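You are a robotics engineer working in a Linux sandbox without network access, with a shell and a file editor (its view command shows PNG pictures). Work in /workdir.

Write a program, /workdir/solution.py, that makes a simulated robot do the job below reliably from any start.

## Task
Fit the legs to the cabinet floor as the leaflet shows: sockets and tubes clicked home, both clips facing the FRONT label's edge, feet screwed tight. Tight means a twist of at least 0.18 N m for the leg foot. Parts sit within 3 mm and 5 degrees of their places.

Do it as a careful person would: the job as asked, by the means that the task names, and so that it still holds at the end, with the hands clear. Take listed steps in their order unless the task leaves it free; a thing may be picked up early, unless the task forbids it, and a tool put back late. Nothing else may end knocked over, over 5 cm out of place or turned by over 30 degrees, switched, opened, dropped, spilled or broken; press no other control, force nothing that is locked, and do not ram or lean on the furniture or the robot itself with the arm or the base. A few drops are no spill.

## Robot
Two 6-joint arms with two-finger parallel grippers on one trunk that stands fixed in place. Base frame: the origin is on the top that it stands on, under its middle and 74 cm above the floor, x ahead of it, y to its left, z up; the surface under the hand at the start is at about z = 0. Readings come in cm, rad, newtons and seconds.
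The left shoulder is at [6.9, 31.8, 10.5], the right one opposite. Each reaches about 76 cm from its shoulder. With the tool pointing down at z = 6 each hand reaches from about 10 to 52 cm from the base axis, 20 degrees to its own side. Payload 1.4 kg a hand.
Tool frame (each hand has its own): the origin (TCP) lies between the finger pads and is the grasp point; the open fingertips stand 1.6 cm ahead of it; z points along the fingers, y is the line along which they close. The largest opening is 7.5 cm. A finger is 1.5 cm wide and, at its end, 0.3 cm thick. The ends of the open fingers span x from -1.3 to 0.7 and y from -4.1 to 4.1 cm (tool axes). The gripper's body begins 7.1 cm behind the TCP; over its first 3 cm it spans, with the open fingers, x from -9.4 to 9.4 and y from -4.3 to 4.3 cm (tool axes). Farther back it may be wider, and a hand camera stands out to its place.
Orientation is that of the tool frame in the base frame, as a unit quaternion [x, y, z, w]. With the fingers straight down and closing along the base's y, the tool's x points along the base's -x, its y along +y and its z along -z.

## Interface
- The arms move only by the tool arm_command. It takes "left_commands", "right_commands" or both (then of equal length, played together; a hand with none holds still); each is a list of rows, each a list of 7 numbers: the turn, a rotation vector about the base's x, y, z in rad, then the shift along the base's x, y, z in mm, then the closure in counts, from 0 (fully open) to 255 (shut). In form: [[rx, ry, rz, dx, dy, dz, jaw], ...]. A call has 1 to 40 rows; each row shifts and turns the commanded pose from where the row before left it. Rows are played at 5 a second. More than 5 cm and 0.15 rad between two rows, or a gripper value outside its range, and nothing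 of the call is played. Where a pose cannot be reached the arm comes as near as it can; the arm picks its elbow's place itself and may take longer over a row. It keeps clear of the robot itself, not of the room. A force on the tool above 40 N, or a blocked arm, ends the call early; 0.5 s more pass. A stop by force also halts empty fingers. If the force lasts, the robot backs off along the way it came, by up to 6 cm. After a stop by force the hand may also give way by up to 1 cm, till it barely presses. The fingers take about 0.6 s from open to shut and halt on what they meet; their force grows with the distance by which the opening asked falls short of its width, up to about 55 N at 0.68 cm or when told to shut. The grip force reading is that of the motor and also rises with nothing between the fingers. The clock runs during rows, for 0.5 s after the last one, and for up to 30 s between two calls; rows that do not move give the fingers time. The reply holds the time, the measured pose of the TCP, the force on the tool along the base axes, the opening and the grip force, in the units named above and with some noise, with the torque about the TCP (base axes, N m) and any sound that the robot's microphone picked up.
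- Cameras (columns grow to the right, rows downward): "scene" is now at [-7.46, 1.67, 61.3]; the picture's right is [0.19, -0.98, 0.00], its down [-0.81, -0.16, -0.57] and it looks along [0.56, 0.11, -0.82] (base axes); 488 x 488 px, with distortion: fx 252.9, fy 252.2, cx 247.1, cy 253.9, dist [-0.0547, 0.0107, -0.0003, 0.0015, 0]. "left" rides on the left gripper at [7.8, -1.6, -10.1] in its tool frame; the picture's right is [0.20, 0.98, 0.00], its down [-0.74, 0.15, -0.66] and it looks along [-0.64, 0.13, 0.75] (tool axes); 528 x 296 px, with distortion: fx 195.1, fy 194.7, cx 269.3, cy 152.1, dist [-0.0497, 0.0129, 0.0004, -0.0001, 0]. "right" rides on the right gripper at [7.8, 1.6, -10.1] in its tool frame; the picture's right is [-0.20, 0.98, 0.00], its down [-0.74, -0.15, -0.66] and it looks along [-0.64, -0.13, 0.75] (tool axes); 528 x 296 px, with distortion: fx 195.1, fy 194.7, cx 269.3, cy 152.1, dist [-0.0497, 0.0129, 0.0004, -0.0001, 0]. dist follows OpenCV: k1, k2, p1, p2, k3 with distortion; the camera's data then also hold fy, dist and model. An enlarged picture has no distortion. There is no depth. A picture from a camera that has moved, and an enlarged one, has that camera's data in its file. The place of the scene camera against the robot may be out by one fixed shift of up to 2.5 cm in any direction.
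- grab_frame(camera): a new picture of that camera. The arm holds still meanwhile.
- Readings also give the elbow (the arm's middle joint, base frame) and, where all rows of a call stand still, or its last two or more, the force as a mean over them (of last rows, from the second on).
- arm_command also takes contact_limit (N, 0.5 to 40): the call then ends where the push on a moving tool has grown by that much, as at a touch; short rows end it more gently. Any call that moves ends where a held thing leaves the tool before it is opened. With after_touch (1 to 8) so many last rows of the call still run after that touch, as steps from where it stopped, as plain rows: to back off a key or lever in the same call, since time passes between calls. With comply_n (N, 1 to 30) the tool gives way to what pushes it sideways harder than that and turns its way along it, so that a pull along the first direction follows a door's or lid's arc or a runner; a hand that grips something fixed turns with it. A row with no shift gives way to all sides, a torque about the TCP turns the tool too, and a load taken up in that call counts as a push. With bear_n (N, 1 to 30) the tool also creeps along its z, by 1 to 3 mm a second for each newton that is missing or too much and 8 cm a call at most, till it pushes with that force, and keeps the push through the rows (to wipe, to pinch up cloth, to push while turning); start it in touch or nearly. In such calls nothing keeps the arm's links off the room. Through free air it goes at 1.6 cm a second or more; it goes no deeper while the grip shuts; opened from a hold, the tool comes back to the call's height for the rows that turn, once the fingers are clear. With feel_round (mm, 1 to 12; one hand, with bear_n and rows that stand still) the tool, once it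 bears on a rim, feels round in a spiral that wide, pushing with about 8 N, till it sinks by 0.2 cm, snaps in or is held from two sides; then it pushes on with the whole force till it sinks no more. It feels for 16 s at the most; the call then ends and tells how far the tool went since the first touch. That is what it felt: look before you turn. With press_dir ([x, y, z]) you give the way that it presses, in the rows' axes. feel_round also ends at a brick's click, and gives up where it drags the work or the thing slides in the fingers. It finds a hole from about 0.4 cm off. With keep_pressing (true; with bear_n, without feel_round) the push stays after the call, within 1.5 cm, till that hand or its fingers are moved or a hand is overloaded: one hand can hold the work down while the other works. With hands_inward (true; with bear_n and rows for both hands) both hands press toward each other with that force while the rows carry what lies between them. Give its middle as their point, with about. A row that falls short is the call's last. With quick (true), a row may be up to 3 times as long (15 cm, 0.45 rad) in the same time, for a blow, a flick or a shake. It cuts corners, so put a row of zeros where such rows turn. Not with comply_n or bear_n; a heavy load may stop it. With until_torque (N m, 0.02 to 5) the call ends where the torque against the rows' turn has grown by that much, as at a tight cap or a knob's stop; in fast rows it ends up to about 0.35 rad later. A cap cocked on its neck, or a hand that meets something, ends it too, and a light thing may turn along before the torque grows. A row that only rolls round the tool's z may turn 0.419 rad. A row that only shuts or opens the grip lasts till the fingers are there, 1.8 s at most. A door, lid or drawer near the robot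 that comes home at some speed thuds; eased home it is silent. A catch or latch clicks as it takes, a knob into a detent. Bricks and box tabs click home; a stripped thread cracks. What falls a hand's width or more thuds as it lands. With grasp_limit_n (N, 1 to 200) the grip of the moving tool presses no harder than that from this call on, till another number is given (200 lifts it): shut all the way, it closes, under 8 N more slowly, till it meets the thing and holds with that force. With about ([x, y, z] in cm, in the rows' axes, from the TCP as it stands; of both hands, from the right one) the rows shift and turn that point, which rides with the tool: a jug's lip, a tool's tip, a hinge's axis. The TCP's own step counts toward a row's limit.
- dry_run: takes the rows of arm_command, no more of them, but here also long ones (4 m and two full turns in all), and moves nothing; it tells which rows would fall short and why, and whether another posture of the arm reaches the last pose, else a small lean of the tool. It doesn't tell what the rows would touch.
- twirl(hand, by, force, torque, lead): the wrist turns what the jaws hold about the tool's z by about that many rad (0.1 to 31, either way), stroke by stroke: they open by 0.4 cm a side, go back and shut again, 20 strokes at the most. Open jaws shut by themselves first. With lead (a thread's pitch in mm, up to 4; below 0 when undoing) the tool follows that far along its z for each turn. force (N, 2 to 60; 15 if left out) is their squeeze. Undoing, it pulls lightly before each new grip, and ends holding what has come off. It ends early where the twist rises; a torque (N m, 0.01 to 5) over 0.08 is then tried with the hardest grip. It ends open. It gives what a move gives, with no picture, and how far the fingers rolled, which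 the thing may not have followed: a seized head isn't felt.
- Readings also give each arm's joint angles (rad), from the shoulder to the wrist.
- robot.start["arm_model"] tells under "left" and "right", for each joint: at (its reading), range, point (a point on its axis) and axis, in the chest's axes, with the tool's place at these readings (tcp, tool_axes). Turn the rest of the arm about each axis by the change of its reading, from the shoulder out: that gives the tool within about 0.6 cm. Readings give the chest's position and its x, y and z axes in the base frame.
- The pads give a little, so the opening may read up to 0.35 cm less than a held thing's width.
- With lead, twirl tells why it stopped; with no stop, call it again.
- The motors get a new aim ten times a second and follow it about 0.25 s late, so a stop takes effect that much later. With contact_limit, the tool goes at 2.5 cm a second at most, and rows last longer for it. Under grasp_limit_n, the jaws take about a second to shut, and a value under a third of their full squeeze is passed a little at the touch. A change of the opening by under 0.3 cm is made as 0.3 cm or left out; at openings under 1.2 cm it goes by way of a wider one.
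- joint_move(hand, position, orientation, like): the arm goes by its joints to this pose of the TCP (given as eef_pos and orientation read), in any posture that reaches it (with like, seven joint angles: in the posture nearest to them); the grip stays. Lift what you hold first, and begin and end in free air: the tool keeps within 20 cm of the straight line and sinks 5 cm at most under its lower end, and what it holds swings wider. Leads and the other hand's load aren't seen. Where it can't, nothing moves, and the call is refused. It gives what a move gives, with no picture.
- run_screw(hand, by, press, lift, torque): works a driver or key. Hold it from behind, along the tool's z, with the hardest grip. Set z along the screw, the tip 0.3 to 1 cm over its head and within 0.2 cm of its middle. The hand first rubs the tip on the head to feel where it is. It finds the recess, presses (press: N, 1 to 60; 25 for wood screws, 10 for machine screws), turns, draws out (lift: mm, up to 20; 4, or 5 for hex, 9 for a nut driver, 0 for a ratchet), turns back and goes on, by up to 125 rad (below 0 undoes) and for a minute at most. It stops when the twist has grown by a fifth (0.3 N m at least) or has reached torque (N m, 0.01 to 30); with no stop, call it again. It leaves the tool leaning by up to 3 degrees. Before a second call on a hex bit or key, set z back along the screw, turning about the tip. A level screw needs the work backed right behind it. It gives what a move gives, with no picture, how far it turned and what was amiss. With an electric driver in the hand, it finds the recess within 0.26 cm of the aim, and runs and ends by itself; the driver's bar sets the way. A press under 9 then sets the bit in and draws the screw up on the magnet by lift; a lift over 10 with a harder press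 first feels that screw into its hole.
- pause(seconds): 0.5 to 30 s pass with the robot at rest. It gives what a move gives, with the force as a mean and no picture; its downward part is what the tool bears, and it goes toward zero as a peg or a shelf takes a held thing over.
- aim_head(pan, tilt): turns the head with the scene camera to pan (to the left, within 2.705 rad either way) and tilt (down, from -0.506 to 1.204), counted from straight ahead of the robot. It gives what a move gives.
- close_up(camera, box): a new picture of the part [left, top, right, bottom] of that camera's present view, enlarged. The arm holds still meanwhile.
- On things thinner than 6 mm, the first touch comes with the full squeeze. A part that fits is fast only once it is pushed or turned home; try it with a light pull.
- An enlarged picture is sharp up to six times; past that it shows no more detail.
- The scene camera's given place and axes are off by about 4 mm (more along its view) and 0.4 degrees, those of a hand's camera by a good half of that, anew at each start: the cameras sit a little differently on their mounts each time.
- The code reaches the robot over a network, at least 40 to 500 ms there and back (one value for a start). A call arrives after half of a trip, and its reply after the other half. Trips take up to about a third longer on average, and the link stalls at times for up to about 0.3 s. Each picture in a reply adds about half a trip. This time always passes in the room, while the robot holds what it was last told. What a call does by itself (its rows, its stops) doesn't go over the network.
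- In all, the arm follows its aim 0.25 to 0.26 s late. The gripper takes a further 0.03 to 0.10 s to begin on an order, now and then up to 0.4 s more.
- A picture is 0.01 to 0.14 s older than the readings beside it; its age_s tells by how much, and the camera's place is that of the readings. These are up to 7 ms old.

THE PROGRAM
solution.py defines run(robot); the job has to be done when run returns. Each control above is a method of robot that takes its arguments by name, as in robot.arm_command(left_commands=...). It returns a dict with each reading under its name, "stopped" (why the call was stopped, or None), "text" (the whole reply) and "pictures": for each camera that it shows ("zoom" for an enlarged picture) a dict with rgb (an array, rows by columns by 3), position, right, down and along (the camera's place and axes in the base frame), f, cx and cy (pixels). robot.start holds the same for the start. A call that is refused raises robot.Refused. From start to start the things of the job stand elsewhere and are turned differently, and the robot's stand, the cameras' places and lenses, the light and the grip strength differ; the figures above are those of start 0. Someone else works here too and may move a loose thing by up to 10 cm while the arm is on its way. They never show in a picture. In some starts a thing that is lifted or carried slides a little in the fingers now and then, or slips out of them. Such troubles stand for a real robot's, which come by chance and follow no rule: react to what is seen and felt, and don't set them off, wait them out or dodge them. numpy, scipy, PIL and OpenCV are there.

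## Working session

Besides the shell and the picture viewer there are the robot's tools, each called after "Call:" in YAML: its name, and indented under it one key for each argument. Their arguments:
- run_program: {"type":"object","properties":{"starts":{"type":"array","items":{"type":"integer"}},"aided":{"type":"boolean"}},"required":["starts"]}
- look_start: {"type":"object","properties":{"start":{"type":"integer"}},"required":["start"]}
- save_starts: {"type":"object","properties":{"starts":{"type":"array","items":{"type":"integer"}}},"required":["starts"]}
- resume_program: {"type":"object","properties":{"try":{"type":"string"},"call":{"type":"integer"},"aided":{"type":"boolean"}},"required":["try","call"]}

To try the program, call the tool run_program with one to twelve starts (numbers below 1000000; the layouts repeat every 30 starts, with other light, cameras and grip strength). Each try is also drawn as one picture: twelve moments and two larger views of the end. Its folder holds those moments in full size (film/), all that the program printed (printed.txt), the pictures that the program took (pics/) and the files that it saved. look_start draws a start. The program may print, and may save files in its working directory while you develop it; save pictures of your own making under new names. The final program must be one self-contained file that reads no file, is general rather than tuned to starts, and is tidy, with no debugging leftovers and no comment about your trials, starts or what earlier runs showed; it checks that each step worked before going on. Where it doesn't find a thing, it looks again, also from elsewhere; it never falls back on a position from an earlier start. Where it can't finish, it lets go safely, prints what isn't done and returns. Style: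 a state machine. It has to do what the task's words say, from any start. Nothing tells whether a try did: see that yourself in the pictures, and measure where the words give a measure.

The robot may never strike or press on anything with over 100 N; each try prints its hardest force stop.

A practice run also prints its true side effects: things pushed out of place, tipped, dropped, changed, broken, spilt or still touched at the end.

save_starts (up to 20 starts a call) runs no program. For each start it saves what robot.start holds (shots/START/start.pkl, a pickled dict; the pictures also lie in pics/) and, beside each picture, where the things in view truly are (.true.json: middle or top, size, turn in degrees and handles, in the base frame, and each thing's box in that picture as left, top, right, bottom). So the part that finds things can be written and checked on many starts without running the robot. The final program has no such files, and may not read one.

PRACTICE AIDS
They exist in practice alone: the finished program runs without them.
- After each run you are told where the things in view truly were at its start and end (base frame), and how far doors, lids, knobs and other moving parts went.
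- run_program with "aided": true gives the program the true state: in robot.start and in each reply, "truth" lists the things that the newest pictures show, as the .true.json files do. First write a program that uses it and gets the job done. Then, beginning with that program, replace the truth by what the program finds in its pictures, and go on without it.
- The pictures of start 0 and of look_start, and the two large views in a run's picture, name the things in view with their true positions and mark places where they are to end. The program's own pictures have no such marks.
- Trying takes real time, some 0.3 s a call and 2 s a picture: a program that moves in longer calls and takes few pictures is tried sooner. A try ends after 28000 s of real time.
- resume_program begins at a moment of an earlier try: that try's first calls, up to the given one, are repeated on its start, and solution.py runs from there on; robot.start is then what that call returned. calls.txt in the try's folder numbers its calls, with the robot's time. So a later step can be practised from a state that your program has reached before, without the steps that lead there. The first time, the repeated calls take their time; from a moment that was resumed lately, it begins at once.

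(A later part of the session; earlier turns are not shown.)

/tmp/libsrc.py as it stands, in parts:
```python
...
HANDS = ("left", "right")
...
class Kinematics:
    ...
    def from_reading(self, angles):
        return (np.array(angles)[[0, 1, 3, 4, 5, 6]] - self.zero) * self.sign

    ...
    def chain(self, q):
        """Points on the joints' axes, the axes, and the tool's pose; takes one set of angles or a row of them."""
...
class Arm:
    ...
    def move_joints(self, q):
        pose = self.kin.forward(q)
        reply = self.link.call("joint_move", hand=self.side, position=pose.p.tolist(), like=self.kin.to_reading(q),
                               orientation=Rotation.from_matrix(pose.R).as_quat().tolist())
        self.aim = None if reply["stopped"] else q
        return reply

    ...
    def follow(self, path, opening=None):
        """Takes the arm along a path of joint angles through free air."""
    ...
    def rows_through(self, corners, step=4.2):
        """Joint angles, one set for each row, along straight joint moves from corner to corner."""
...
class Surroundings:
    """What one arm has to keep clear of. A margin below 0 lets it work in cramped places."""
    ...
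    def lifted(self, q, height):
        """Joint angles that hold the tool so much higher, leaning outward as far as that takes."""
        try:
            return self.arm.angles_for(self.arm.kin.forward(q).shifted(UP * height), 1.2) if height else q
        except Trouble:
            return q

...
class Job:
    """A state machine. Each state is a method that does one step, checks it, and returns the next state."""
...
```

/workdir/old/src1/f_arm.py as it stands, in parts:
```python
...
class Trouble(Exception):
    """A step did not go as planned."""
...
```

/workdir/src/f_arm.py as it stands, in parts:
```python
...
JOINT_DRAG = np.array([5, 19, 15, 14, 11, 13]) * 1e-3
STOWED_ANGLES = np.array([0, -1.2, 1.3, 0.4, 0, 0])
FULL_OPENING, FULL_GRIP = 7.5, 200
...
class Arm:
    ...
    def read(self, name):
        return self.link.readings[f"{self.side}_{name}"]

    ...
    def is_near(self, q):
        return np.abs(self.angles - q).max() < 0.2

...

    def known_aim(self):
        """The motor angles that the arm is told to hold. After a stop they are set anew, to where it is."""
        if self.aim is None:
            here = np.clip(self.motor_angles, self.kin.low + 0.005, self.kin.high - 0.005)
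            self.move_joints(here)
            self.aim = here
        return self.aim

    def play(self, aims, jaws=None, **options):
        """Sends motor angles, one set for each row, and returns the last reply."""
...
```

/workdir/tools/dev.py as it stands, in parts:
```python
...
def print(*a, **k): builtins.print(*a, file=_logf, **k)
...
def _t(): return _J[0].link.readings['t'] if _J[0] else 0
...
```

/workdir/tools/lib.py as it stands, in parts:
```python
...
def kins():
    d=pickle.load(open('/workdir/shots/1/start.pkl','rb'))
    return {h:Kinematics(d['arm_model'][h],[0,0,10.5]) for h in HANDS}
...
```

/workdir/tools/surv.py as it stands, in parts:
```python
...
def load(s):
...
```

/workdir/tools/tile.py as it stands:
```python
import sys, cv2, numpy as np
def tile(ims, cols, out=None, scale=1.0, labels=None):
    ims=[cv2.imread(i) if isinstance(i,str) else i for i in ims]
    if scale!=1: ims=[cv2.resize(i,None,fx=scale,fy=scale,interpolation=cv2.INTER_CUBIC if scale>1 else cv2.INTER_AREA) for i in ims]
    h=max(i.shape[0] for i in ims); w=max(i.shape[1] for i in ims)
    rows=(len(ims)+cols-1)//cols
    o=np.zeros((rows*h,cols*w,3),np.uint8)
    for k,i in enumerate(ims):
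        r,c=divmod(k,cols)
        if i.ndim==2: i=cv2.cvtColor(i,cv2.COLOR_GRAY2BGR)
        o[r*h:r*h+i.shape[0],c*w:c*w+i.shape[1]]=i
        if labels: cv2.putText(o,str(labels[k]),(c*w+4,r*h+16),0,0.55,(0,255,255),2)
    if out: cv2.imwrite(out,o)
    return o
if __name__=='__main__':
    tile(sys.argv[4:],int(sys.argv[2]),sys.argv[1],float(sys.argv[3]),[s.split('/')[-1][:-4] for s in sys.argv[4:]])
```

```bash
cd /workdir; cat src/k_job.py src/z_run.py
```

```text
# ---------------------------------------------------------------- the job

MOST_SETBACKS, MOST_STEPS = 25, 400
PRESS_FORCES = (20, 28, 35, 41, 45)
THREAD_PITCH, TIGHT_TWIST = 0.3, 0.7
CLIP_TOLERANCE = math.radians(3)


class Job:
    """A state machine. Each state is a method that does one step, checks it, and returns the next state."""

    def __init__(self, robot):
        self.link, self.world = Link(robot), World()
        self.arms = {side: Arm(self.link, side) for side in HANDS}
        self.eyes = Eyes(self.link, self.arms, self.world)
        self.planner = Planner(self.world, self.arms)
        self.calibration = self.calibrated = self.wides = self.tiles = self.unseen = None
        self.arm = self.seat = self.part = self.take = self.stand = self.hold = self.goal = None
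        self.setbacks = self.searches = 0

    def run(self, state):
        for _ in range(MOST_STEPS):
            try:
                state = state()
            except Trouble as trouble:
                print(f"Setback: {trouble}")
                self.setbacks += 1
                state = self.recover if self.setbacks < MOST_SETBACKS else self.give_up
            if state is None:
                return
        self.give_up()

    # ---- moves that several states use

    def around(self, arm):
        if self.calibrated:
            return self.planner.around(arm)
        return self.planner.around(arm, floor=10.0, margin=3.0)

    def load(self):
        """Points on the held part, in the tool's frame, with the room that they need."""
        if self.hold is None:
            return None
        points = self.hold(self.part.shape.corners[::3])
        return np.c_[points, np.full(len(points), 0.5)]

    def park(self, arm):
        if not arm.is_near(arm.rest_angles) and not arm.is_near(STOWED_ANGLES):
            arm.follow(self.around(arm).route(arm.rest_angles, arm.width, self.load() if arm is self.arm else None))

    def stow(self, arm):
        """Folds an arm back, out of the head's sight."""
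        if arm.is_near(STOWED_ANGLES):
            return
        if self.world.board:
            self.park(arm)
        else:
            arm.follow(arm.rows_through([arm.angles, Surroundings(arm, []).lifted(arm.angles, 10)]))
        arm.move_joints(STOWED_ANGLES)
        if not arm.is_near(STOWED_ANGLES):
            raise Trouble(f"the {arm.side} arm did not fold back")

    def travel(self, arm, q, opening=None):
        for other in self.arms.values():
            if other is not arm:
                self.park(other)
        self.arm = arm
        if arm.is_near(STOWED_ANGLES):
            arm.move_joints(arm.rest_angles)
        arm.follow(self.around(arm).route(q, opening or arm.width, self.load()), opening)

    def let_go(self, rise=HOVER):
        """Opens the hand and draws it straight up."""
        arm = self.arm
        arm.set_opening(opening_for(arm.width), rows=3)
        self.hold = None
        arm.go_straight(arm.pose.shifted(UP * rise))

    def close_on(self, pose):
        """Comes down on the part at this pose and grips it."""
        arm, tool = self.arm, pose @ self.take.tool
        arm.go_straight(tool.shifted(UP * (HOVER - 0.8)), tool, step=1.6)
        if arm.settle(tool, 0.2, tries=2) > 0.6:
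            raise Trouble(f"the {arm.side} hand did not get down to the {self.part.kind.name}")
        arm.grip(self.take.width)
        self.hold = self.take.tool.inv()

    def sight_site(self, point, without=None):
        """Where the hand sees the board against where it is thought to be; None if it has moved, and is known anew."""
        held = [Body(self.part.shape, self.arm.pose @ self.hold)] if self.hold else []
        site = self.eyes.site(self.arm, point, held, without)
        if site is None:
            raise Trouble(f"the {self.arm.side} hand does not see the board where it was")
        if np.linalg.norm(site(point) - point) < 1.8:
            return site
        seen = site @ self.world.board
        self.world.board = upright([*seen.p[:2], BOARD_TOP], seen.yaw)
        return None

    def tool_at(self, target):
        """The tool's pose that has the held part at the target; a round part is not turned about its axis."""
        part = self.arm.pose @ self.hold
        if self.part.kind.round:
            target = Pose(turn_between(part.axis, target.axis) @ part.R, target.p)
        return target @ self.hold.inv()

    def height_over(self, tool):
        return (self.arm.pose.p - tool.p)[2]

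    # ---- states: finding out where things are

    def find_board(self):
        wides = []
        for y in (self.world.board.p[1] if self.world.board else 0, 40, -40):
            wides.append(self.eyes.face(np.array([30, y, 0])))
            guess = guess_board(map_of(wides, BOARD_TOP))
            if guess:
                return guess
        raise Trouble("the cabinet floor is not in sight")

    def refit_board(self, guess):
        view = self.eyes.zoom("scene", guess.p, 25)
        screens = self.eyes.robot_bodies()
        fit = Fit([view], [body.moved(guess @ self.world.board.inv()) for body in self.world.assembly()], guess, flat_slack(2, 0.05), screens)
        if fit.search(25).match < 0.55:
            raise Trouble("the cabinet floor cannot be made out")
        self.world.board = fit.motion @ guess

    def survey(self):
        for arm in self.arms.values():
            self.stow(arm)
        guess = self.find_board()
        if self.calibrated:
            self.refit_board(guess)
        else:
            self.calibration = Calibration(self.eyes, guess)
            self.calibration.solve()
            self.calibration.add("scene", self.eyes.wide["scene"])
            if not self.calibration.add("scene", self.eyes.zoom("scene", guess.p, 25)):
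                raise Trouble("the cabinet floor cannot be made out")
        self.wides, self.tiles = [], []
        for y in guess.p[1] + np.array([42, 12, -18, -48]):
            self.wides.append(self.eyes.face(np.array([28, y, 0])))
            self.tiles += [(spot, self.eyes.zoom("scene", spot, 25)) for spot in grid([15, 48], [y], [2])]
        self.unseen = self.eyes.robot_bodies()
        return self.take_stock if self.calibrated else self.calibrate

    def locate_leaflet(self):
        """Finds the leaflet; where none is seen, the room behind the board is kept clear all the same."""
        board = self.world.board
        found = (find_leaflet(self.eyes.placed("scene", self.wides[k]), board) for k in (1, 2))
        self.world.leaflet = next(filter(None, found), upright([board.p[0] + 16, board.p[1], 0]))

    def calibrate(self):
        for view in self.wides:
            self.calibration.add("scene", view, self.unseen)
        self.world.board = self.calibration.board
        self.locate_leaflet()
        for arm in self.arms.values():
            sightings = 0
            for q in self.planner.calibration_tour(arm, self.around(arm)):
                self.travel(arm, q, FULL_OPENING)
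                sightings += self.calibration.add(arm.side, self.eyes.look(arm.side), [self.eyes.fingers(arm, 0.4)])
                self.world.board = self.calibration.board
            if sightings < 4:
                raise Trouble(f"the {arm.side} hand saw the cabinet floor only {sightings} times")
        self.calibrated = True
        return self.take_stock

    def take_stock(self):
        world, robot = self.world, self.unseen
        self.locate_leaflet()
        world.holder = find_holder([self.eyes.placed("scene", view) for view in self.wides])
        world.parts = []
        for spot, view in self.tiles:
            finder = PartFinder(self.eyes.placed("scene", view), world, world.assembly() + world.furniture() + robot, spot)
            for part in world.parts:
                if part.score > 0.62:
                    finder.claim(part)
            world.parts = merged(world, world.parts + finder.find(KINDS))
        self.unseen = Unseen(world)
        self.unseen.strike(self.wides[1].pose.p, robot)
        self.searches = 0
        return self.choose

    def search(self):
        """Looks with a hand's camera where missing parts may be."""
        self.searches += 1
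        arm, q = self.planner.next_outlook(self.unseen, self.arm)
        self.travel(arm, q, FULL_OPENING)
        camera = self.eyes.placed(arm.side, self.eyes.wide[arm.side]).pose
        kinds = [kind for kind in KINDS if self.world.missing(kind) > 0]
        found = self.eyes.parts(arm, kinds, camera.p + 32 * camera.axis)
        self.world.parts = merged(self.world, self.world.parts + found)
        self.unseen.strike(camera.p, self.eyes.robot_bodies(), camera)
        return self.choose

    def choose(self):
        world = self.world
        self.seat = seat = next((seat for seat in world.seats if seat.state != "fast"), None)
        if seat is None:
            return self.inspect
        if seat.state == "loose":
            return self.screw if seat.kind is FOOT else self.regrip
        at_hand = [part for part in world.parts if part.kind is seat.kind]
        if any(world.missing(kind) > 0 for kind in KINDS) and self.searches < (4 if at_hand else 14):
            return self.search
        if not at_hand:
            raise Trouble(f"no {seat.kind.name} is in sight")
        if self.part not in at_hand:
            self.part = self.planner.choose_part(seat)
        self.take, self.stand = self.planner.plan_pick(self.part, seat)
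        return self.pick

    # ---- states: handling a part

    def pick(self):
        arm, part, world = self.take.arm, self.part, self.world
        self.travel(arm, arm.angles_for((part.pose @ self.take.tool).shifted(UP * HOVER)), self.take.opening)
        seen, match = self.eyes.part(arm, part)
        if match < 0.62:
            for other in self.eyes.parts(arm, [part.kind], part.middle, without=part):
                pose, other_match = self.eyes.part(arm, other, without=part)
                if other_match > match + 0.04:
                    seen, match = pose, other_match
        if match < 0.45:
            world.parts.remove(part)
            raise Trouble(f"the {part.kind.name} is no longer at {part.middle.round(1)}")
        change = seen @ part.pose.inv()
        if np.linalg.norm(change(part.middle) - part.middle) > 1.6 or np.linalg.norm(rotvec(change.R)) > 0.25:
            part.pose = seen
            return self.choose
        self.close_on(seen)
        world.parts.remove(part)
        arm.go_straight(arm.pose.shifted(UP * HOVER))
        return self.carry

    def carry(self):
        arm, part, width = self.arm, self.part, self.take.width
        tool = self.planner.plan_put(arm, part, self.hold, width, None if self.stand else self.seat, self.stand)
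        if tool is None:
            tool, self.stand = self.planner.plan_set_down(arm, part, self.hold, width, self.seat)
        self.travel(arm, arm.angles_for(tool.shifted(UP * (3.0 if self.stand else part.kind.depth + 2))))
        return self.set_down if self.stand else self.align

    def hold_has_changed(self):
        """Measures the hold anew, and tells whether the part has slid so far that the plan for it is void."""
        if not self.arm.holds(self.take.width):
            raise Trouble(f"the {self.part.kind.name} has left the {self.arm.side} hand")
        before, self.hold = self.hold, self.eyes.held(self.arm, self.part.kind, self.hold)
        change = self.hold @ before.inv()
        return np.linalg.norm(change.p) > 1.2 or np.linalg.norm(rotvec(change.R)) > 0.15

    def set_down(self):
        arm, part = self.arm, self.part
        if self.hold_has_changed():
            return self.carry
        site = self.eyes.site(arm, self.stand.p, [Body(part.shape, arm.pose @ self.hold)])
        usable = site and np.linalg.norm(site(self.stand.p) - self.stand.p) < 1.5
        tool = self.tool_at(site @ self.stand if usable else self.stand)
        arm.go_straight(tool.shifted(UP * 0.9), step=1.2)
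        for depth in (0.4, 0.9, 1.4):
            arm.bear(arm.straight_path(tool.shifted(-UP * depth), step=0.5), 1.0)
            if self.height_over(tool) > 0.25 - depth:
                break
        arm.exert(arm.angles, 0.0)
        part.pose, self.stand = self.stand, None
        self.world.parts.append(part)
        self.let_go()
        return self.choose

    def align(self):
        """Brings the held part just over its seat, by what the hand's camera sees of both."""
        arm, kind = self.arm, self.part.kind
        for look in range(5):
            home = self.world.board @ self.seat.home
            site = None if self.hold_has_changed() else self.sight_site(home(UP * kind.depth))
            if site is None:
                return self.carry
            self.goal = self.tool_at(site @ home)
            part, target = arm.pose @ self.hold, self.goal @ self.hold
            if look and np.linalg.norm((part.p - target.p)[:2]) < 0.1 + 0.04 * look and angle_between(part.axis, target.axis) < 0.04:
                return self.insert
            above = self.goal.shifted(UP * (kind.depth + 0.6))
            arm.go_straight(above, step=1.0)
            arm.settle(above, 0.08, tries=3)
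        raise Trouble(f"the {kind.name} could not be brought over its seat")

    def sink_to(self, height):
        """Lets the held part down to this height over its home; where it catches, feels round for the way in."""
        arm, tool = self.arm, self.goal.shifted(UP * height)
        arm.bear(arm.straight_path(tool, step=0.7), 3.0)
        for radius, push in ((0.2, 5.0), (0.4, 7.0)):
            if self.height_over(tool) > 0.38:
                circle = [tool.shifted(radius * turn_about(UP, angle) @ AHEAD) for angle in np.arange(0, 7, 0.7)]
                arm.bear([arm.angles_for(pose) for pose in circle + [tool]], push)
        return self.height_over(tool) <= 0.38

    def insert(self):
        arm, seat, kind = self.arm, self.seat, self.part.kind
        self.link.sounds.clear()
        heights = [kind.depth - 0.9] * (kind.depth - kind.loose > 1) + [kind.loose - 0.1]
        if not all(self.sink_to(height) for height in heights) or not arm.holds(self.take.width):
            raise Trouble(f"{seat} did not go in")
        seat.state = "loose"
        if kind is CLIP:
            return self.set_clip
        if kind is not FOOT and can_press(arm, self.goal, spare=0.04):
            return self.press
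        arm.exert(arm.angles, 0.0)
        self.let_go()
        return self.choose

    def regrip(self):
        """Takes a part anew where it sits, to push it home or to turn it."""
        seat = self.seat
        self.part = Part(seat.kind, self.world.board @ seat.pose)
        self.take = self.planner.plan_regrip(seat, self.part.pose)
        arm = self.take.arm
        self.travel(arm, arm.angles_for((self.part.pose @ self.take.tool).shifted(UP * HOVER)), self.take.opening)
        site = self.sight_site(self.part.middle, without=seat)
        if site is None:
            return self.regrip
        height, yaw, match = self.sight_seated(site)
        home = site @ self.world.board @ seat.home
        self.close_on(home @ upright(UP * height, yaw))
        self.goal = home @ self.take.tool
        self.link.sounds.clear()
        return self.set_clip if seat.kind is CLIP else self.press

    def sight_seated(self, site):
        seat, arm = self.seat, self.arm
        middle = (site @ self.world.board @ seat.pose)(seat.kind.shape.middle)
        view = self.eyes.zoom(arm.side, middle, seat.kind.shape.radius + 1.5)
        height, yaw, match = self.eyes.seated(view, seat, site, [self.eyes.fingers(arm)])
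        if match < 0.4:
            seat.state = "empty"
            raise Trouble(f"{seat} is not in its seat")
        return height, yaw, match

    def press(self):
        """Pushes a socket or a tube down, harder and harder, till it clicks."""
        arm, q = self.arm, self.arm.angles_for(self.goal)
        for force in PRESS_FORCES:
            if self.link.heard_snap() or arm.exert(q, force)["stopped"]:
                break
        arm.exert(q, 0.0)
        self.let_go()
        if not self.link.heard_snap():
            raise Trouble(f"{self.seat} did not click")
        self.seat.state = "fast"
        return self.choose

    def set_clip(self):
        """Seats the clip on the tube's collar, facing the front, and looks at it."""
        arm, seat = self.arm, self.seat
        arm.bear(arm.straight_path(self.goal), 6.0)
        arm.exert(arm.angles, 0.0)
        self.let_go(CLIP.depth + 1.5)
        site = self.sight_site((self.world.board @ seat.home).p, without=seat) or Pose()
        height, seat.yaw, _ = self.sight_seated(site)
        if abs(seat.yaw) < CLIP_TOLERANCE and height < 0.2:
            seat.state = "fast"
        return self.choose

    def screw(self):
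        """Turns a foot down, stroke by stroke, till it stops; tightens it, and looks whether it is down."""
        seat, grip = self.seat, FOOT.grips[0]
        arm, lean, first, last = self.planner.plan_strokes(seat)
        centre = (self.world.board @ seat.home)(UP * grip.height)
        above = self.around(arm).lifted(arm.angles_for(Pose(tool_turn(first, lean), centre + UP * FOOT.loose)), 4.0)
        self.travel(arm, above, FULL_OPENING)
        site = self.sight_site(centre, without=seat)
        if site is None:
            return self.screw
        height = self.sight_seated(site)[0]

        def stroke(start, end, sink):
            shares = eased(math.ceil(abs(end - start) / 0.135 + 2))
            tools = site @ Pose(tool_turn(start + shares * (end - start), lean), centre + np.outer(max(height, 0) - shares * sink, UP))
            return [arm.angles_for(tools[k]) for k in range(len(shares))]

        start = site @ Pose(tool_turn(first, lean), centre + UP * height)
        arm.go_straight(start.shifted(UP * 2.5), start)
        sink, tight = THREAD_PITCH * (first - last) / (2 * np.pi), False
        while height > -0.4:
            arm.grip(grip.width, 18)
            if arm.bear(stroke(first, last, sink), 3.0, until_torque=0.25)["stopped"]:
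                tight = self.tighten()
                break
            height -= sink
            arm.set_opening(7.0, rows=2)
            arm.follow(stroke(last, first, 0.0))
        arm.set_opening(FULL_OPENING, rows=2)
        arm.follow(arm.rows_through([arm.angles, self.around(arm).lifted(arm.angles, 4.0)], step=2.0))
        site = self.sight_site(centre, without=seat) or Pose()
        if not tight or self.sight_seated(site)[0] > 0.17:
            raise Trouble(f"{seat} is not tight yet")
        seat.state = "fast"
        return self.choose

    def tighten(self):
        """Twists the foot with the hardest grip, and tells whether it stood that without turning on."""
        arm = self.arm
        arm.grip(FOOT.grips[0].width)
        for _ in range(4):
            before = arm.pose
            arm.exert(arm.angles, 10.0, TIGHT_TWIST)
            if abs(rotvec(arm.pose.R @ before.R.T)[2]) < 0.02 and abs(arm.read("moment")[2]) > 0.6 * TIGHT_TWIST:
                return True
        return False

    # ---- states: ending and mending

    def inspect(self):
        """With the hands clear, looks at each leg's foot and clip."""
        world = self.world
        for arm in self.arms.values():
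            self.park(arm)
        self.refit_board(self.find_board())
        robot = self.eyes.robot_bodies()
        for leg, hole in enumerate(world.board(HOLES)):
            view = self.eyes.zoom("scene", hole + UP * 6, 8)
            site = Fit([view], world.assembly(), Pose(None, hole), LOCAL_SLACK, robot).search(15).motion
            for seat in world.seats:
                if seat.leg == leg and seat.kind in (CLIP, FOOT):
                    height, seat.yaw, match = self.eyes.seated(view, seat, site, robot)
                    if match > 0.45 and (height > 0.3 or abs(seat.yaw) > 1.5 * CLIP_TOLERANCE):
                        seat.state = "loose"
        if any(seat.state != "fast" for seat in world.seats):
            return self.choose
        print("Done: all four legs are fitted.")
        return None

    def recover(self):
        """Gets the hand clear after a setback. A part that is still held is carried on; else everything is looked at anew."""
        arm = self.arm
        if arm is None:
            return self.survey
        if self.hold and arm.holds(self.take.width) and self.seat.state == "empty":
            arm.follow(arm.rows_through([arm.angles, self.around(arm).lifted(arm.angles, self.part.kind.depth + 2)], step=2.0))
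            self.refit_board(self.find_board())
            return self.carry
        self.hold = None
        if not arm.is_near(STOWED_ANGLES):
            arm.set_opening(max(arm.width, opening_for(self.take.width) if self.take else 0), rows=2)
            arm.follow(arm.rows_through([arm.angles, self.around(arm).lifted(arm.angles, HOVER)], step=2.0))
        return self.survey

    def give_up(self):
        try:
            if self.hold and self.seat.state == "empty" and self.arm.holds(self.take.width):
                tool, _ = self.planner.plan_set_down(self.arm, self.part, self.hold, self.take.width, self.seat)
                self.travel(self.arm, self.arm.angles_for(tool.shifted(UP * 3)))
                self.arm.go_straight(tool, step=0.7)
            if self.arm and self.arm.jaw > 250:
                self.let_go()
            for arm in self.arms.values() if self.world.board else ():
                self.park(arm)
        except Trouble as trouble:
            print(f"The hands could not be cleared: {trouble}")
        print("Not done: " + ", ".join(str(seat) for seat in self.world.seats if seat.state != "fast") + ".")


def run(robot):
    job = Job(robot)
    job.run(job.survey)
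```

```bash
cd /workdir; cat tools/dev.py tools/mk.sh; head -8 runs/018_start1/calls.txt | cut -c1-500; ls tools runs
```

```text
# ================= development wrapper (not part of the final program)
import pickle, time, builtins, os, io, traceback
np.set_printoptions(precision=2, suppress=True, linewidth=200)
_logf = open('log.txt', 'w', buffering=1)
def print(*a, **k): builtins.print(*a, file=_logf, **k)
_G = globals(); _N = [0]; _J = [None]; _STATE = ['']
def _t(): return _J[0].link.readings['t'] if _J[0] else 0
def _names():
    d = {id(v): k for k, v in _G.items() if isinstance(v, (type, Kind, Shape)) and not k.startswith('_') and getattr(v, '__module__', None) == Pose.__module__}
    d.update({id(k.shape): n + '.shape' for n, k in _G.items() if isinstance(k, Kind) and not n.startswith('_')}); return d
class _P(pickle.Pickler):
    def persistent_id(s, o): return 'robot' if o is s.robot else s.names.get(id(o))
class _U(pickle.Unpickler):
    def persistent_load(s, n): return s.robot if n == 'robot' else eval(n, _G)
def _dump(obj, name):
    with open(name, 'wb') as f:
        p = _P(f); p.robot = _J[0].link.robot; p.names = _names(); p.dispatch_table = {View: lambda v: (object.__new__, (View,), {k: x for k, x in v.__dict__.items() if k in ('rgb', 'size', 'told', 'pose', 'focal', 'centre', 'dist')})} if False else {}
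        p.dump(obj)
View.__getstate__ = lambda v: {k: x for k, x in v.__dict__.items() if k in ('rgb', 'size', 'told', 'pose', 'focal', 'centre', 'dist')}
_call = Link.call
def _c(self, control, **kw):
    _N[0] += 1; r = _call(self, control, **kw)
    if control not in ('grab_frame', 'close_up'):
        extra = [l for l in r['text'].split('\n') if l and not l.startswith(('left_', 'right_', 'chest', 'head pan', 't:', 'right joints', 'left joints', 'taken'))]
        if extra or r['stopped']: print('      ~', _N[0], r['t'], control, r['stopped'], ' | '.join(extra)[:260])
    return r
Link.call = _c
def _fs(f): return 'm%.2f n%d %s' % (f.match, f.count, (f.state * [10, 10, 10, 57.3, 57.3, 57.3]).round(1))
_FITS = []
_refine = Fit.refine
def _r(self, *a, **k):
    if self not in _FITS: _FITS.append(self)
    del _FITS[:-12]
    return _refine(self, *a, **k)
Fit.refine = _r
_K = [0]
def _shot(f, tag):
    _K[0] += 1; ims = []
    for v in f.views:
        im = (255 * (v.rgb[..., ::-1] / 255.) ** 0.7).astype(np.uint8); p, d = seen_edges(v, [b.moved(f.motion) for b in f.bodies], f.screens, 4)
        for u in np.round(v.project(p)).astype(int): im[u[1], u[0]] = (0, 0, 255)
        ims.append(im)
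    cv2.imwrite('f%03d_%s.png' % (_K[0], tag), np.hstack(ims)); return 'f%03d' % _K[0]
def _wrap(cls, name):
    fn = getattr(cls, name)
    def w(self, *a, **k):
        _FITS.clear(); fits = _FITS
        try: return fn(self, *a, **k)
        finally:
            if fits:
                f = max(fits, key=lambda f: f.match); print('    ', name, _fs(f), '(%d)' % len(fits), _shot(f, name))
    setattr(cls, name, w)
for _n in ('part', 'held', 'site', 'seated'): _wrap(Eyes, _n)
_wrap(Calibration, 'add')
def _after(cls, name, say):
    fn = getattr(cls, name)
    def w(self, *a, **k):
        r = fn(self, *a, **k); print('    ', name, say(self, r, *a)); return r
    setattr(cls, name, w)
def _ft(a): return 'F%s M%s w%s' % (a.read('ft_force'), a.read('moment'), a.width)
def _err(a, P): return np.r_[(a.pose.p - P.p) * 10, np.degrees(rotvec(a.pose.R @ P.R.T))].round(1)
_after(Arm, 'exert', lambda a, r, q, *x: '%s %s %s' % (x, _err(a, a.kin.forward(q)), _ft(a)))
_after(Arm, 'bear', lambda a, r, path, *x: '%s %s %s' % (x, _err(a, a.kin.forward(path[-1])), _ft(a)))
_after(Arm, 'settle', lambda a, r, g, *x: _err(a, g))
_after(Arm, 'grip', lambda a, r, *x: _ft(a))
def _tilt(P): return round(math.degrees(math.acos(np.clip(-P.axis[2], -1, 1))))
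def _state(name):
    fn = getattr(Job, name)
    def w(self):
        _J[0] = self; c0 = time.process_time()
        if name not in ('choose',): _dump((name, self), 's%04d.pkl' % _N[0]) if name in ('pick', 'screw', 'regrip', 'inspect', 'take_stock', 'recover', 'survey') or True else 0
        info = ''
        if name == 'pick': info = '%s %s at %s tilt %d grasp %d w%.1f tool %d stand %s' % (self.take.arm.side, self.seat, self.part.middle.round(1), 180 - _tilt(self.part.pose), _tilt(self.take.tool), self.take.width, _tilt(self.part.pose @ self.take.tool), self.stand and self.stand.p)
        if name in ('screw', 'regrip'): info = str(self.seat)
        if name != 'choose': print('[%d] t=%.0f %s %s' % (_N[0], _t(), name.upper(), info))
        r = fn(self)
        if name in ('take_stock', 'search'):
            w_ = self.world; print('     board', w_.board.p, round(w_.board.yaw, 3), 'leaflet', w_.leaflet.p, 'holder', w_.holder and w_.holder.p)
            print('     ', [(p.kind.name, *p.middle[:2].round(1).tolist(), 180 - _tilt(p.pose), round(float(p.score), 2)) for p in w_.parts], 'cpu %.1f' % (time.process_time() - c0))
        if name == 'take_stock': self.wides = self.tiles = None
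        if name == 'calibrate':
            for a in self.arms.values(): print('     ', a.side, np.degrees(a.offsets), a.mount_error.p)
            print('      head', self.eyes.head_shift, 'rms', np.sqrt(np.mean(self.calibration.residuals(self.calibration.state)[39:] ** 2)).round(2))
        if STOP and STOP(self, name): return None
        return r
    w.__name__ = name; setattr(Job, name, w)
for _n in 'survey calibrate take_stock search choose pick carry set_down align insert regrip press set_clip screw inspect recover give_up'.split(): _state(_n)
RESUME = STOP = None
def run(robot):
    try:
        if RESUME:
            u = _U(open('/workdir/runs/' + RESUME, 'rb')); u.robot = robot; name, job = u.load(); _N[0] = int(RESUME[-8:-4])
            job.link.readings.update(robot.start); job.run(getattr(job, name))
        else:
            job = Job(robot); job.run(job.survey)
        print('END t=%.0f setbacks %d cpu %.0f' % (_t(), job.setbacks, time.process_time()))
        builtins.print('t=%.0f setbacks %d fast %d' % (_t(), job.setbacks, sum(s.state == 'fast' for s in job.world.seats)))
    except Exception:
        print(traceback.format_exc()); builtins.print(traceback.format_exc()[-400:])
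#!/bin/bash
# mk.sh ['python lines'] : dev build;  mk.sh final : clean build
cd /workdir
if [ "$1" = final ]; then cat src/[a-z]_*.py > solution.py; else (cat src/[a-y]_*.py tools/dev.py; echo "$1") > solution.py; fi
python3 -c "import ast;ast.parse(open('solution.py').read())"
1 0.2 s grab_frame
2 0.8 s grab_frame
3 1.3 s grab_frame
4 2.6 s joint_move
5 4.6 s arm_command
6 7.3 s arm_command
7 9.8 s arm_command
8 12.2 s arm_command
runs:
002_start1
003_start0
004_start0
005_start14
006_start14
007_start14
008_start14
009_start14
010_start1
011_start1
012_start1
013_start1
014_start1
015_start1
016_start1
017_start0
017_start10
017_start12
017_start15
017_start17
017_start18
017_start2
017_start3
018_start1

tools:
an1.py
an10.py
an11.py
an12.py
an2.py
an3.py
an4.py
an5.py
an6.py
an7.py
an8.py
an9.py
dev.py
exp_base.py
kin0.py
lib.py
mk.sh
reach.py
surv.py
tfind.py
tile.py
tplan.py
truth.py
```

```bash
cd /workdir; ls exp; cat exp/*17* 2>/dev/null | head -60; ls -t exp | head -3; cat runs/017_start0/calls.txt | head -20; cat runs/018_start1/printed.txt
```

```text
e1.py
e10.py
e2.py
e3.py
e4.py
e5.py
e6.py
e7.py
e8.py
e9.py
e10.py
e9.py
e8.py
1 0.8 s joint_move
2 6.5 s arm_command
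3 7.3 s joint_move
4 12.0 s arm_command
5 13.3 s aim_head
6 13.5 s grab_frame
7 15.0 s aim_head
8 15.2 s grab_frame
9 15.4 s close_up
10 15.6 s close_up
11 17.2 s aim_head
12 17.3 s grab_frame
13 17.6 s close_up
14 17.8 s close_up
15 19.6 s aim_head
16 19.7 s grab_frame
17 20.1 s close_up
18 20.3 s close_up
19 22.6 s aim_head
20 22.7 s grab_frame
t=57 setbacks 25 fast 0
```

View /workdir/runs/018_start1/film.png

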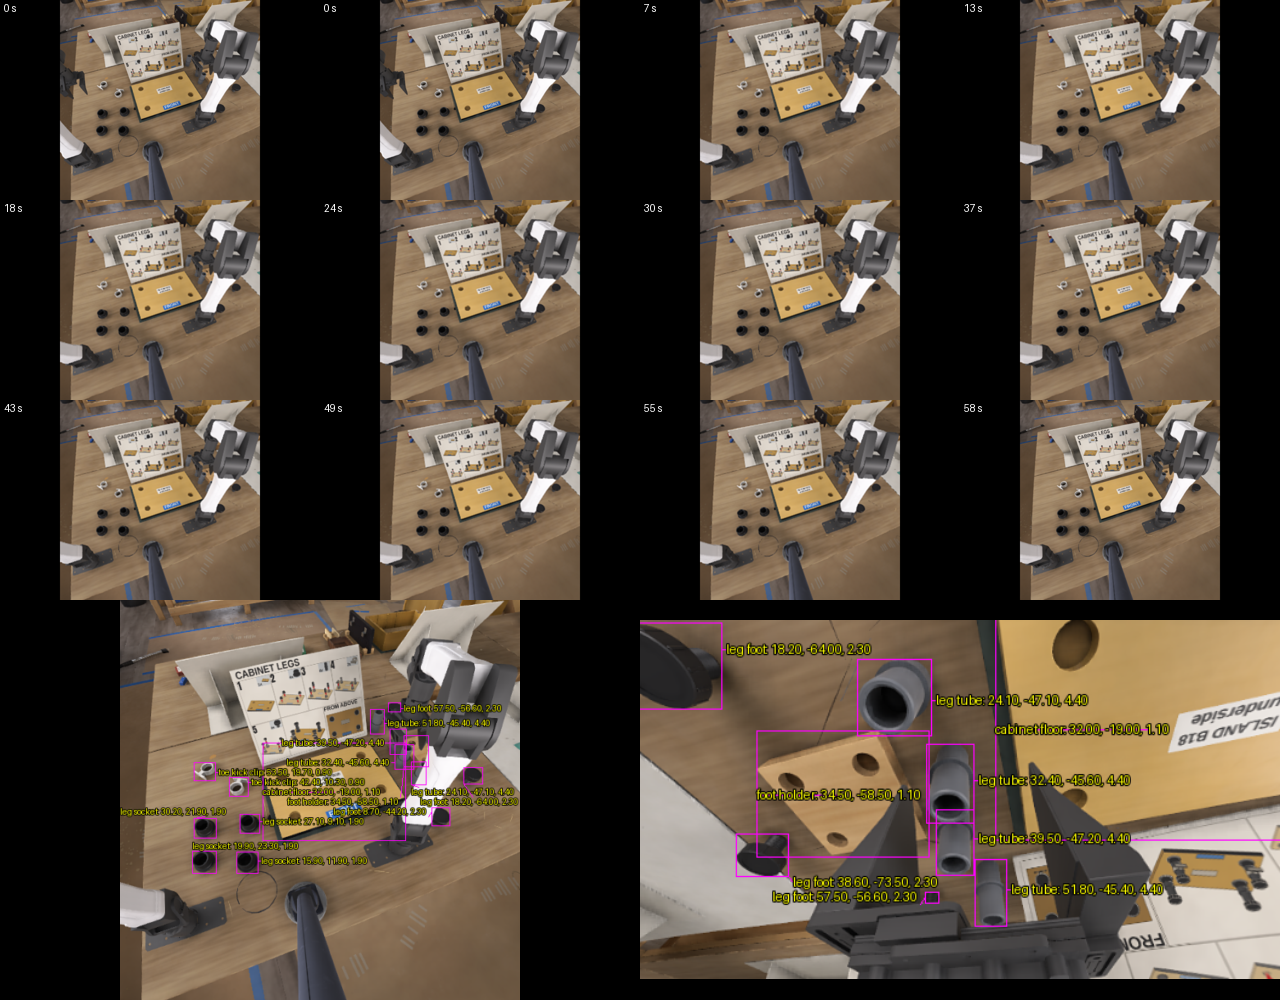

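```bash
cd /workdir; cat exp/e10.py; cat runs/017_start0/printed.txt | head -20; sed -n 1,60p tools/lib.py
```

```text
def run(robot):
    x=X(robot); B=x.board.p
    for a in x.arms.values():
        q=a.angles; q1=q+[0,-.5,.1,0,0,0]; q2=np.array([0,-1.2,1.3,1.2,0,0])
        a.follow(a.joint_path(q1)+a.joint_path(q2,q1)); x.rep(a,'rest')
    x.link.call('aim_head',pan=0,tilt=0.95); x.pic('scene',tag='wide')
    def aim(p):
        d=np.array(p)-[-7,0,61]; x.link.call('aim_head',pan=math.atan2(d[1],d[0]),tilt=min(1.2,math.atan2(-d[2],np.hypot(*d[:2])))); return x.pic('scene',tag='wide')
    def box(v,lo,hi,tag):
        px=v.project(box_corners(lo,hi)); l,h=px.min(0),px.max(0); c=(l+h)/2; k=min((h-l).max()/2,243); c=np.clip(c,k,488-k)
        x.pic('scene',[*(c-k),*(c+k)],tag)
    v=aim(B); box(v,B-[16,23,0],B+[16,23,0],'board'); box(v,B+[12,-28,0],B+[38,28,26],'leaflet')
    for dy in (-20,20,-56,56):
        v=aim([30,B[1]+dy,0])
        for cx in (14,48): box(v,[cx-20,B[1]+dy-21,0],[cx+20,B[1]+dy+21,5],'tile')
    print(x.link.readings['t']); save('log',LOG)
import glob,os
_src=''.join(open(f).read() for f in sorted(glob.glob('/workdir/src/[a-y]_*.py')))
open('/tmp/libsrc.py','w').write(_src)
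exec(compile(_src,'/tmp/libsrc.py','exec'))
import pickle,json,sys,time
np.set_printoptions(precision=3,suppress=True,linewidth=170)
from tile import tile
def readpose(e,h): return Pose(Rotation.from_quat(e['read'][h+'_orientation']).as_matrix(),e['read'][h+'_eef_pos'])
def draw(view,bodies,screens=(),scale=1,gamma=0.7,col=(0,0,255),gap=4,im=None):
    if im is None:
        im=(255*(view.rgb[...,::-1]/255.)**gamma).astype(np.uint8)
        im=cv2.resize(im,None,fx=scale,fy=scale,interpolation=cv2.INTER_CUBIC)
    if bodies:
        p,d=seen_edges(view,bodies,screens,gap)
        for u in (view.project(p)+.5)*scale-.5: im[int(round(u[1])),int(round(u[0]))]=col; im[int(round(u[1])),int(round(u[0]))+1]=col if scale>1 else im[int(round(u[1])),int(round(u[0]))+1]
    return im
def kins():
    d=pickle.load(open('/workdir/shots/1/start.pkl','rb'))
    return {h:Kinematics(d['arm_model'][h],[0,0,10.5]) for h in HANDS}
def perr(A,B):
    "A relative to B in world axes: mm, deg"
    return np.r_[(A.p-B.p)*10,np.degrees(rotvec(A.R@B.R.T))]
```

```bash
cd /workdir/tools; cat surv.py; ls ../runs/017_start0; cat > /tmp/a.py <<'E'
from lib import *
K=kins()
for h in HANDS: print(h,K[h].low,K[h].high,K[h].base)
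for q in ([0,-1.2,1.3,1.2,0,0],[0,-1.2,1.3,0.4,0,0],[0.9,-0.4,1.6,1.25,0,0]):
    pts,ax,t=K['left'].chain(np.array(q,float)); print(q,pts[1:5].round(1).tolist(),t.p,t.axis)
for s in (0,2,3,10,12,15,17,18):
    L=pickle.load(open(f'../runs/017_start{s}/log.pkl','rb'))
    e=[e for e in L if 'read' in e][-1]
    print(s,[K[h].from_reading(e['read'][h+'_joint angles']).round(2) for h in HANDS])
E
cp /tmp/a.py /workdir/tools/_a.py; python3 _a.py
```

```text
from lib import *
def load(s):
    L=pickle.load(open(f'../runs/017_start{s}/log.pkl','rb')); T={}
    for e in L:
        for t in e['truth']: T[(t['name'],tuple(t['centre']))]=t
    T=list(T.values()); B=[t for t in T if 'cabinet' in t['name']][0]['centre']; board=upright([B[0],B[1],2])
    V=[(e['tag'],View(e['pic']),e) for e in L]; w,z=V[1][1],V[2][1]
    f=Fit([w],[Body(BOARD,board)],w.pose,[1.5,1.5,1.5,.008,.008,.008]).search(15)
    f2=Fit([z],[Body(BOARD,board)],w.pose,[1.5,1.5,1.5,.008,.008,.008]); f2.state=f.state; f2.refine()
    P=f2.motion.inv()@w.told; shift=P.p-w.told.p; rot=w.told.R.T@P.R
    for t,v,e in V: v.pose=Pose(v.told.R@rot,v.told.p+shift)
    return V,T,board,f2
if __name__=='__main__':
  for s in (0,2,3,10,12,15,17,18):
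    V,T,board,f=load(s); print(s,round(f.match,2),f.state*[1,1,1,57,57,57],V[1][1].told.p,[(t['name'],t['centre'],t['yaw'],t['size']) for t in T if 'leafl' in t['name'] or 'holder' in t['name']],len(T))
  V,T,board,f=load(3); v=V[3][1]; t=[t for t in T if 'leafl' in t['name']][0]; P=upright([*t['centre'][:2],0],np.radians(t['yaw']+90))
  a=[v.on_level(np.array(u)/.9-[1317/.9,0],0) for u in((1457,348),(1671,271))]; print([P.inv()(x) for x in a])
  a=[v.on_level(np.array(u)/.9-[1317/.9,0],26.5) for u in((1368,160),(1637,97))]; print([P.inv()(x) for x in a])
calls.txt
film
film.png
log.pkl
log.txt
pics
printed.txt
solution.py
left [-3.019 -1.536  0.035 -1.536 -1.536 -2.059] [2.583 2.059 3.054 1.536 1.536 2.059] [ 6.  30.  10.5]
right [-2.583 -1.536  0.035 -1.536 -1.536 -2.059] [3.019 2.059 3.054 1.536 1.536 2.059] [  6.  -30.   10.5]
[0, -1.2, 1.3, 1.2, 0, 0] [[8.0, 30.0, 10.5], [-16.6, 30.0, 20.1], [-20.1, 30.0, 45.0], [-13.0, 30.0, 47.0]] [ 4.197 30.    47.23 ] [0.964 0.    0.267]
[0, -1.2, 1.3, 0.4, 0, 0] [[8.0, 30.0, 10.5], [-16.6, 30.0, 20.1], [-20.1, 30.0, 45.0], [-16.6, 30.0, 51.5]] [-4.75  30.    64.017] [0.479 0.    0.878]
[0.9, -0.4, 1.6, 1.25, 0, 0] [[7.2, 31.6, 10.5], [0.9, 23.5, 34.8], [13.7, 39.7, 49.3], [16.6, 43.4, 43.6]] [21.113 49.045 27.975] [ 0.396  0.5   -0.77 ]
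0 [array([-0.01, -1.21,  1.29,  1.2 , -0.  ,  0.  ]), array([ 0.  , -1.2 ,  1.28,  1.21,  0.03, -0.  ])]
2 [array([ 0.01, -1.2 ,  1.28,  1.2 ,  0.  ,  0.01]), array([ 0.  , -1.21,  1.29,  1.2 , -0.01,  0.  ])]
3 [array([ 0.01, -1.2 ,  1.28,  1.21, -0.01, -0.  ]), array([ 0.  , -1.21,  1.29,  1.2 , -0.02,  0.  ])]
10 [array([ 0.  , -1.2 ,  1.29,  1.2 , -0.02,  0.  ]), array([-0.  , -1.2 ,  1.28,  1.21,  0.  , -0.  ])]
12 [array([ 0.64, -0.76,  1.39,  1.25,  0.17,  0.5 ]), array([-0.01, -1.21,  1.28,  1.2 ,  0.  ,  0.  ])]
15 [array([ 0.01, -1.21,  1.29,  1.2 , -0.  ,  0.01]), array([-0.  , -1.21,  1.29,  1.2 , -0.  ,  0.  ])]
17 [array([-0.  , -1.21,  1.28,  1.21, -0.03,  0.  ]), array([ 0.  , -1.2 ,  1.28,  1.21,  0.  ,  0.  ])]
18 [array([ 0.01, -1.2 ,  1.28,  1.21, -0.02,  0.  ]), array([ 0.  , -1.2 ,  1.29,  1.21,  0.  ,  0.  ])]
```

```bash
cd /workdir; cat > /tmp/x.py <<'E'
def run(robot):
    job=Job(robot); _J[0]=job
    for arm in job.arms.values():
        arm.follow(arm.rows_through([arm.angles, Surroundings(arm, []).lifted(arm.angles, 10)]))
        R=arm.rest_angles
        for q in (R,[0,-1.2,1.3,.4,0,0],[0,-1.2,1.3,1.2,0,0],R,[0,-.4,1.6,1.25,0,0],[0,-1.2,1.3,1.2,0,0],[0,-1.2,1.3,.4,0,0],[0,-.4,1.6,1.25,0,0],[0,-.4,1.5,.4,0,0],[0,-.8,1.3,.4,0,0],[0,-1.2,1.3,.4,0,0],[0,-.4,1.6,1.25,0,0],R):
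            try: arm.move_joints(np.array(q,float)); print(arm.side,q,'->',arm.angles,_t())
            except Trouble as e: print(arm.side,q,e)
E
tools/mk.sh "$(cat /tmp/x.py)"
```

```text
(no output)
```

Call:
run_program:
  starts: [1]

```text
start 1: the program ran to its end; ended at 34 s after 33 calls; force stops 0; side effects: none; picture: runs/019_start1/film.png
truly, at the start (base frame, cm): cabinet floor middle [32.0, -19.0, 1.1], turned -90.0 degrees; toe kick clip middle [42.4, 10.3, 0.9], turned 61.0 degrees; toe kick clip middle [53.5, 19.7, 0.9], turned -142.0 degrees; leg socket middle [15.9, 11.9, 1.9], turned 129.0 degrees; leg tube middle [24.1, -47.1, 4.4], turned -77.0 degrees; leg foot middle [18.2, -64.0, 2.3], turned 167.0 degrees; leg socket middle [19.9, 23.3, 1.9], turned -104.0 degrees; leg tube middle [32.4, -45.6, 4.4], turned -110.0 degrees; leg foot middle [38.6, -73.5, 2.3], turned 11.0 degrees; leg socket middle [27.1, 9.1, 1.9], turned -85.0 degrees; leg tube middle [39.5, -47.2, 4.4], turned -90.0 degrees; leg foot middle [57.5, -56.6, 2.3], turned -163.0 degrees; leg socket middle [30.2, 21.9, 1.9], turned -117.0 degrees; leg tube middle [51.8, -45.4, 4.4], turned -80.0 degrees; leg foot middle [8.7, -44.2, 2.3], turned -53.0 degrees; foot holder middle [34.5, -58.5, 1.1], turned -90.0 degrees
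truly, at the end (base frame, cm): cabinet floor middle [32.0, -19.0, 1.1], turned -90.0 degrees; toe kick clip middle [42.4, 10.3, 0.9], turned 61.0 degrees; toe kick clip middle [53.5, 19.7, 0.9], turned -142.0 degrees; leg socket middle [15.9, 11.9, 1.9], turned 129.0 degrees; leg tube middle [24.1, -47.1, 4.4], turned -77.0 degrees; leg foot middle [18.2, -64.0, 2.3], turned 167.0 degrees; leg socket middle [19.9, 23.3, 1.9], turned -104.0 degrees; leg tube middle [32.4, -45.6, 4.4], turned -110.0 degrees; leg foot middle [38.6, -73.5, 2.3], turned 11.0 degrees; leg socket middle [27.1, 9.1, 1.9], turned -85.0 degrees; leg tube middle [39.5, -47.2, 4.4], turned -90.0 degrees; leg foot middle [57.5, -56.6, 2.3], turned -163.0 degrees; leg socket middle [30.2, 21.9, 1.9], turned -117.0 degrees; leg tube middle [51.8, -45.4, 4.4], turned -80.0 degrees; foot holder middle [34.5, -58.5, 1.1], turned -90.0 degrees
```

```bash
cd /workdir; cat runs/019*/log.txt
```

```text
left [ 0.9  -0.4   1.6   1.25  0.    0.  ] -> [ 0.9  -0.41  1.58  1.28  0.    0.  ] 6.3
left [0, -1.2, 1.3, 0.4, 0, 0] joint_move was refused: it found no way there; nothing moved
left [0, -1.2, 1.3, 1.2, 0, 0] joint_move was refused: it found no way there; nothing moved
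left [ 0.9  -0.4   1.6   1.25  0.    0.  ] -> [ 0.9  -0.41  1.58  1.27  0.    0.  ] 8.2
left [0, -0.4, 1.6, 1.25, 0, 0] -> [ 0.   -0.4   1.59  1.26  0.   -0.01] 9.8
left [0, -1.2, 1.3, 1.2, 0, 0] joint_move was refused: it found no way there; nothing moved
left [0, -1.2, 1.3, 0.4, 0, 0] joint_move was refused: it found no way there; nothing moved
left [0, -0.4, 1.6, 1.25, 0, 0] -> [-0.   -0.4   1.59  1.26  0.   -0.01] 11.7
left [0, -0.4, 1.5, 0.4, 0, 0] -> [ 0.   -0.4   1.51  0.48  0.   -0.01] 13.2
left [0, -0.8, 1.3, 0.4, 0, 0] -> [ 0.01 -0.84  1.26  0.37  0.02 -0.01] 14.5
left [0, -1.2, 1.3, 0.4, 0, 0] joint_move was refused: it found no way there; nothing moved
left [0, -0.4, 1.6, 1.25, 0, 0] -> [-0.01 -0.36  1.62  1.17 -0.01  0.01] 16.4
left [ 0.9  -0.4   1.6   1.25  0.    0.  ] -> [ 0.89 -0.4   1.61  1.23 -0.01  0.01] 18.0
right [-0.9  -0.4   1.6   1.25  0.    0.  ] -> [-0.9  -0.41  1.57  1.3   0.   -0.05] 22.7
right [0, -1.2, 1.3, 0.4, 0, 0] joint_move was refused: it found no way there; nothing moved
right [0, -1.2, 1.3, 1.2, 0, 0] joint_move was refused: it found no way there; nothing moved
right [-0.9  -0.4   1.6   1.25  0.    0.  ] -> [-0.9  -0.4   1.58  1.27  0.   -0.02] 24.5
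right [0, -0.4, 1.6, 1.25, 0, 0] -> [-0.   -0.41  1.59  1.26  0.01  0.02] 26.2
right [0, -1.2, 1.3, 1.2, 0, 0] joint_move was refused: it found no way there; nothing moved
right [0, -1.2, 1.3, 0.4, 0, 0] joint_move was refused: it found no way there; nothing moved
right [0, -0.4, 1.6, 1.25, 0, 0] -> [-0.   -0.41  1.59  1.26  0.01  0.01] 28.0
right [0, -0.4, 1.5, 0.4, 0, 0] -> [-0.   -0.4   1.51  0.47  0.01  0.01] 29.4
right [0, -0.8, 1.3, 0.4, 0, 0] -> [-0.   -0.84  1.27  0.36  0.01  0.01] 30.8
right [0, -1.2, 1.3, 0.4, 0, 0] joint_move was refused: it found no way there; nothing moved
right [0, -0.4, 1.6, 1.25, 0, 0] -> [-0.   -0.37  1.61  1.17  0.    0.01] 32.5
right [-0.9  -0.4   1.6   1.25  0.    0.  ] -> [-0.89 -0.39  1.61  1.24  0.   -0.02] 34.3
```

```bash
cd /workdir; python3 - <<'E'
import re
def sub(f,a,b,n=1):
    s=open(f).read(); assert s.count(a)>=1,(f,a); s=s.replace(a,b) if n==0 else s.replace(a,b,n); open(f,'w').write(s)
sub('src/f_arm.py','STOWED_ANGLES = np.array([0, -1.2, 1.3, 0.4, 0, 0])','RAISED_ANGLES, STOWED_ANGLES = np.array([[0, -0.4, 1.5, 0.8, 0, 0], [0, -0.8, 1.3, 0.4, 0, 0]])')
sub('src/f_arm.py','''    def known_aim(self):''','''    def swing(self, *postures):
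        """Goes by the joints from posture to posture, where straight rows would turn the arm round."""
        for q in postures:
            self.move_joints(q)
        self.play([self.known_aim()])
        if not self.is_near(postures[-1]):
            raise Trouble(f"the {self.side} arm did not reach its posture")

    def known_aim(self):''')
sub('src/k_job.py','''        arm.move_joints(STOWED_ANGLES)
        if not arm.is_near(STOWED_ANGLES):
            raise Trouble(f"the {arm.side} arm did not fold back")
''','''        arm.swing(RAISED_ANGLES, STOWED_ANGLES)
''')
sub('src/k_job.py','''            arm.move_joints(arm.rest_angles)
''','''            arm.swing(RAISED_ANGLES)
''')
E
cat > tools/sub.py <<'E'
def sub(f,a,b,n=1):
    f='/workdir/src/'+f; s=open(f).read(); assert s.count(a)>=1,(f,a)
    assert n==0 or s.count(a)==1,('many',f,a)
    open(f,'w').write(s.replace(a,b))
E
tools/mk.sh "STOP=lambda j,n: n=='press' or j.setbacks>2"
```

```text
(no output)
```

Call:
run_program:
  starts: [1]

```text
start 1: the program ran to its end; ended at 245 s after 133 calls; force stops 0; side effects: none; picture: runs/020_start1/film.png
truly, at the start (base frame, cm): cabinet floor middle [32.0, -19.0, 1.1], turned -90.0 degrees; toe kick clip middle [42.4, 10.3, 0.9], turned 61.0 degrees; toe kick clip middle [53.5, 19.7, 0.9], turned -142.0 degrees; leg socket middle [15.9, 11.9, 1.9], turned 129.0 degrees; leg tube middle [24.1, -47.1, 4.4], turned -77.0 degrees; leg foot middle [18.2, -64.0, 2.3], turned 167.0 degrees; leg socket middle [19.9, 23.3, 1.9], turned -104.0 degrees; leg tube middle [32.4, -45.6, 4.4], turned -110.0 degrees; leg foot middle [38.6, -73.5, 2.3], turned 11.0 degrees; leg socket middle [27.1, 9.1, 1.9], turned -85.0 degrees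; leg tube middle [39.5, -47.2, 4.4], turned -90.0 degrees; leg foot middle [57.5, -56.6, 2.3], turned -163.0 degrees; leg socket middle [30.2, 21.9, 1.9], turned -117.0 degrees; leg tube middle [51.8, -45.4, 4.4], turned -80.0 degrees; leg foot middle [8.7, -44.2, 2.3], turned -53.0 degrees; foot holder middle [34.5, -58.5, 1.1], turned -90.0 degrees
truly, at the end (base frame, cm): cabinet floor middle [32.0, -19.0, 1.1], turned -90.0 degrees; toe kick clip middle [42.4, 10.3, 0.9], turned 61.0 degrees; leg socket middle [15.9, 11.9, 1.9], turned 129.0 degrees; leg tube middle [24.1, -47.1, 4.4], turned -77.0 degrees; leg foot middle [18.2, -64.0, 2.3], turned 167.0 degrees; leg tube middle [32.4, -45.6, 4.4], turned -110.0 degrees; leg foot middle [38.6, -73.5, 2.3], turned 11.0 degrees; leg socket middle [27.1, 9.1, 1.9], turned -85.0 degrees; leg tube middle [39.5, -47.2, 4.4], turned -90.0 degrees; leg foot middle [57.5, -56.6, 2.3], turned -163.0 degrees; leg socket middle [30.3, 22.2, 1.9], turned -116.0 degrees; leg tube middle [51.8, -45.4, 4.4], turned -80.0 degrees; leg foot middle [8.7, -44.2, 2.3], turned -53.0 degrees
t=244 setbacks 3 fast 0
```

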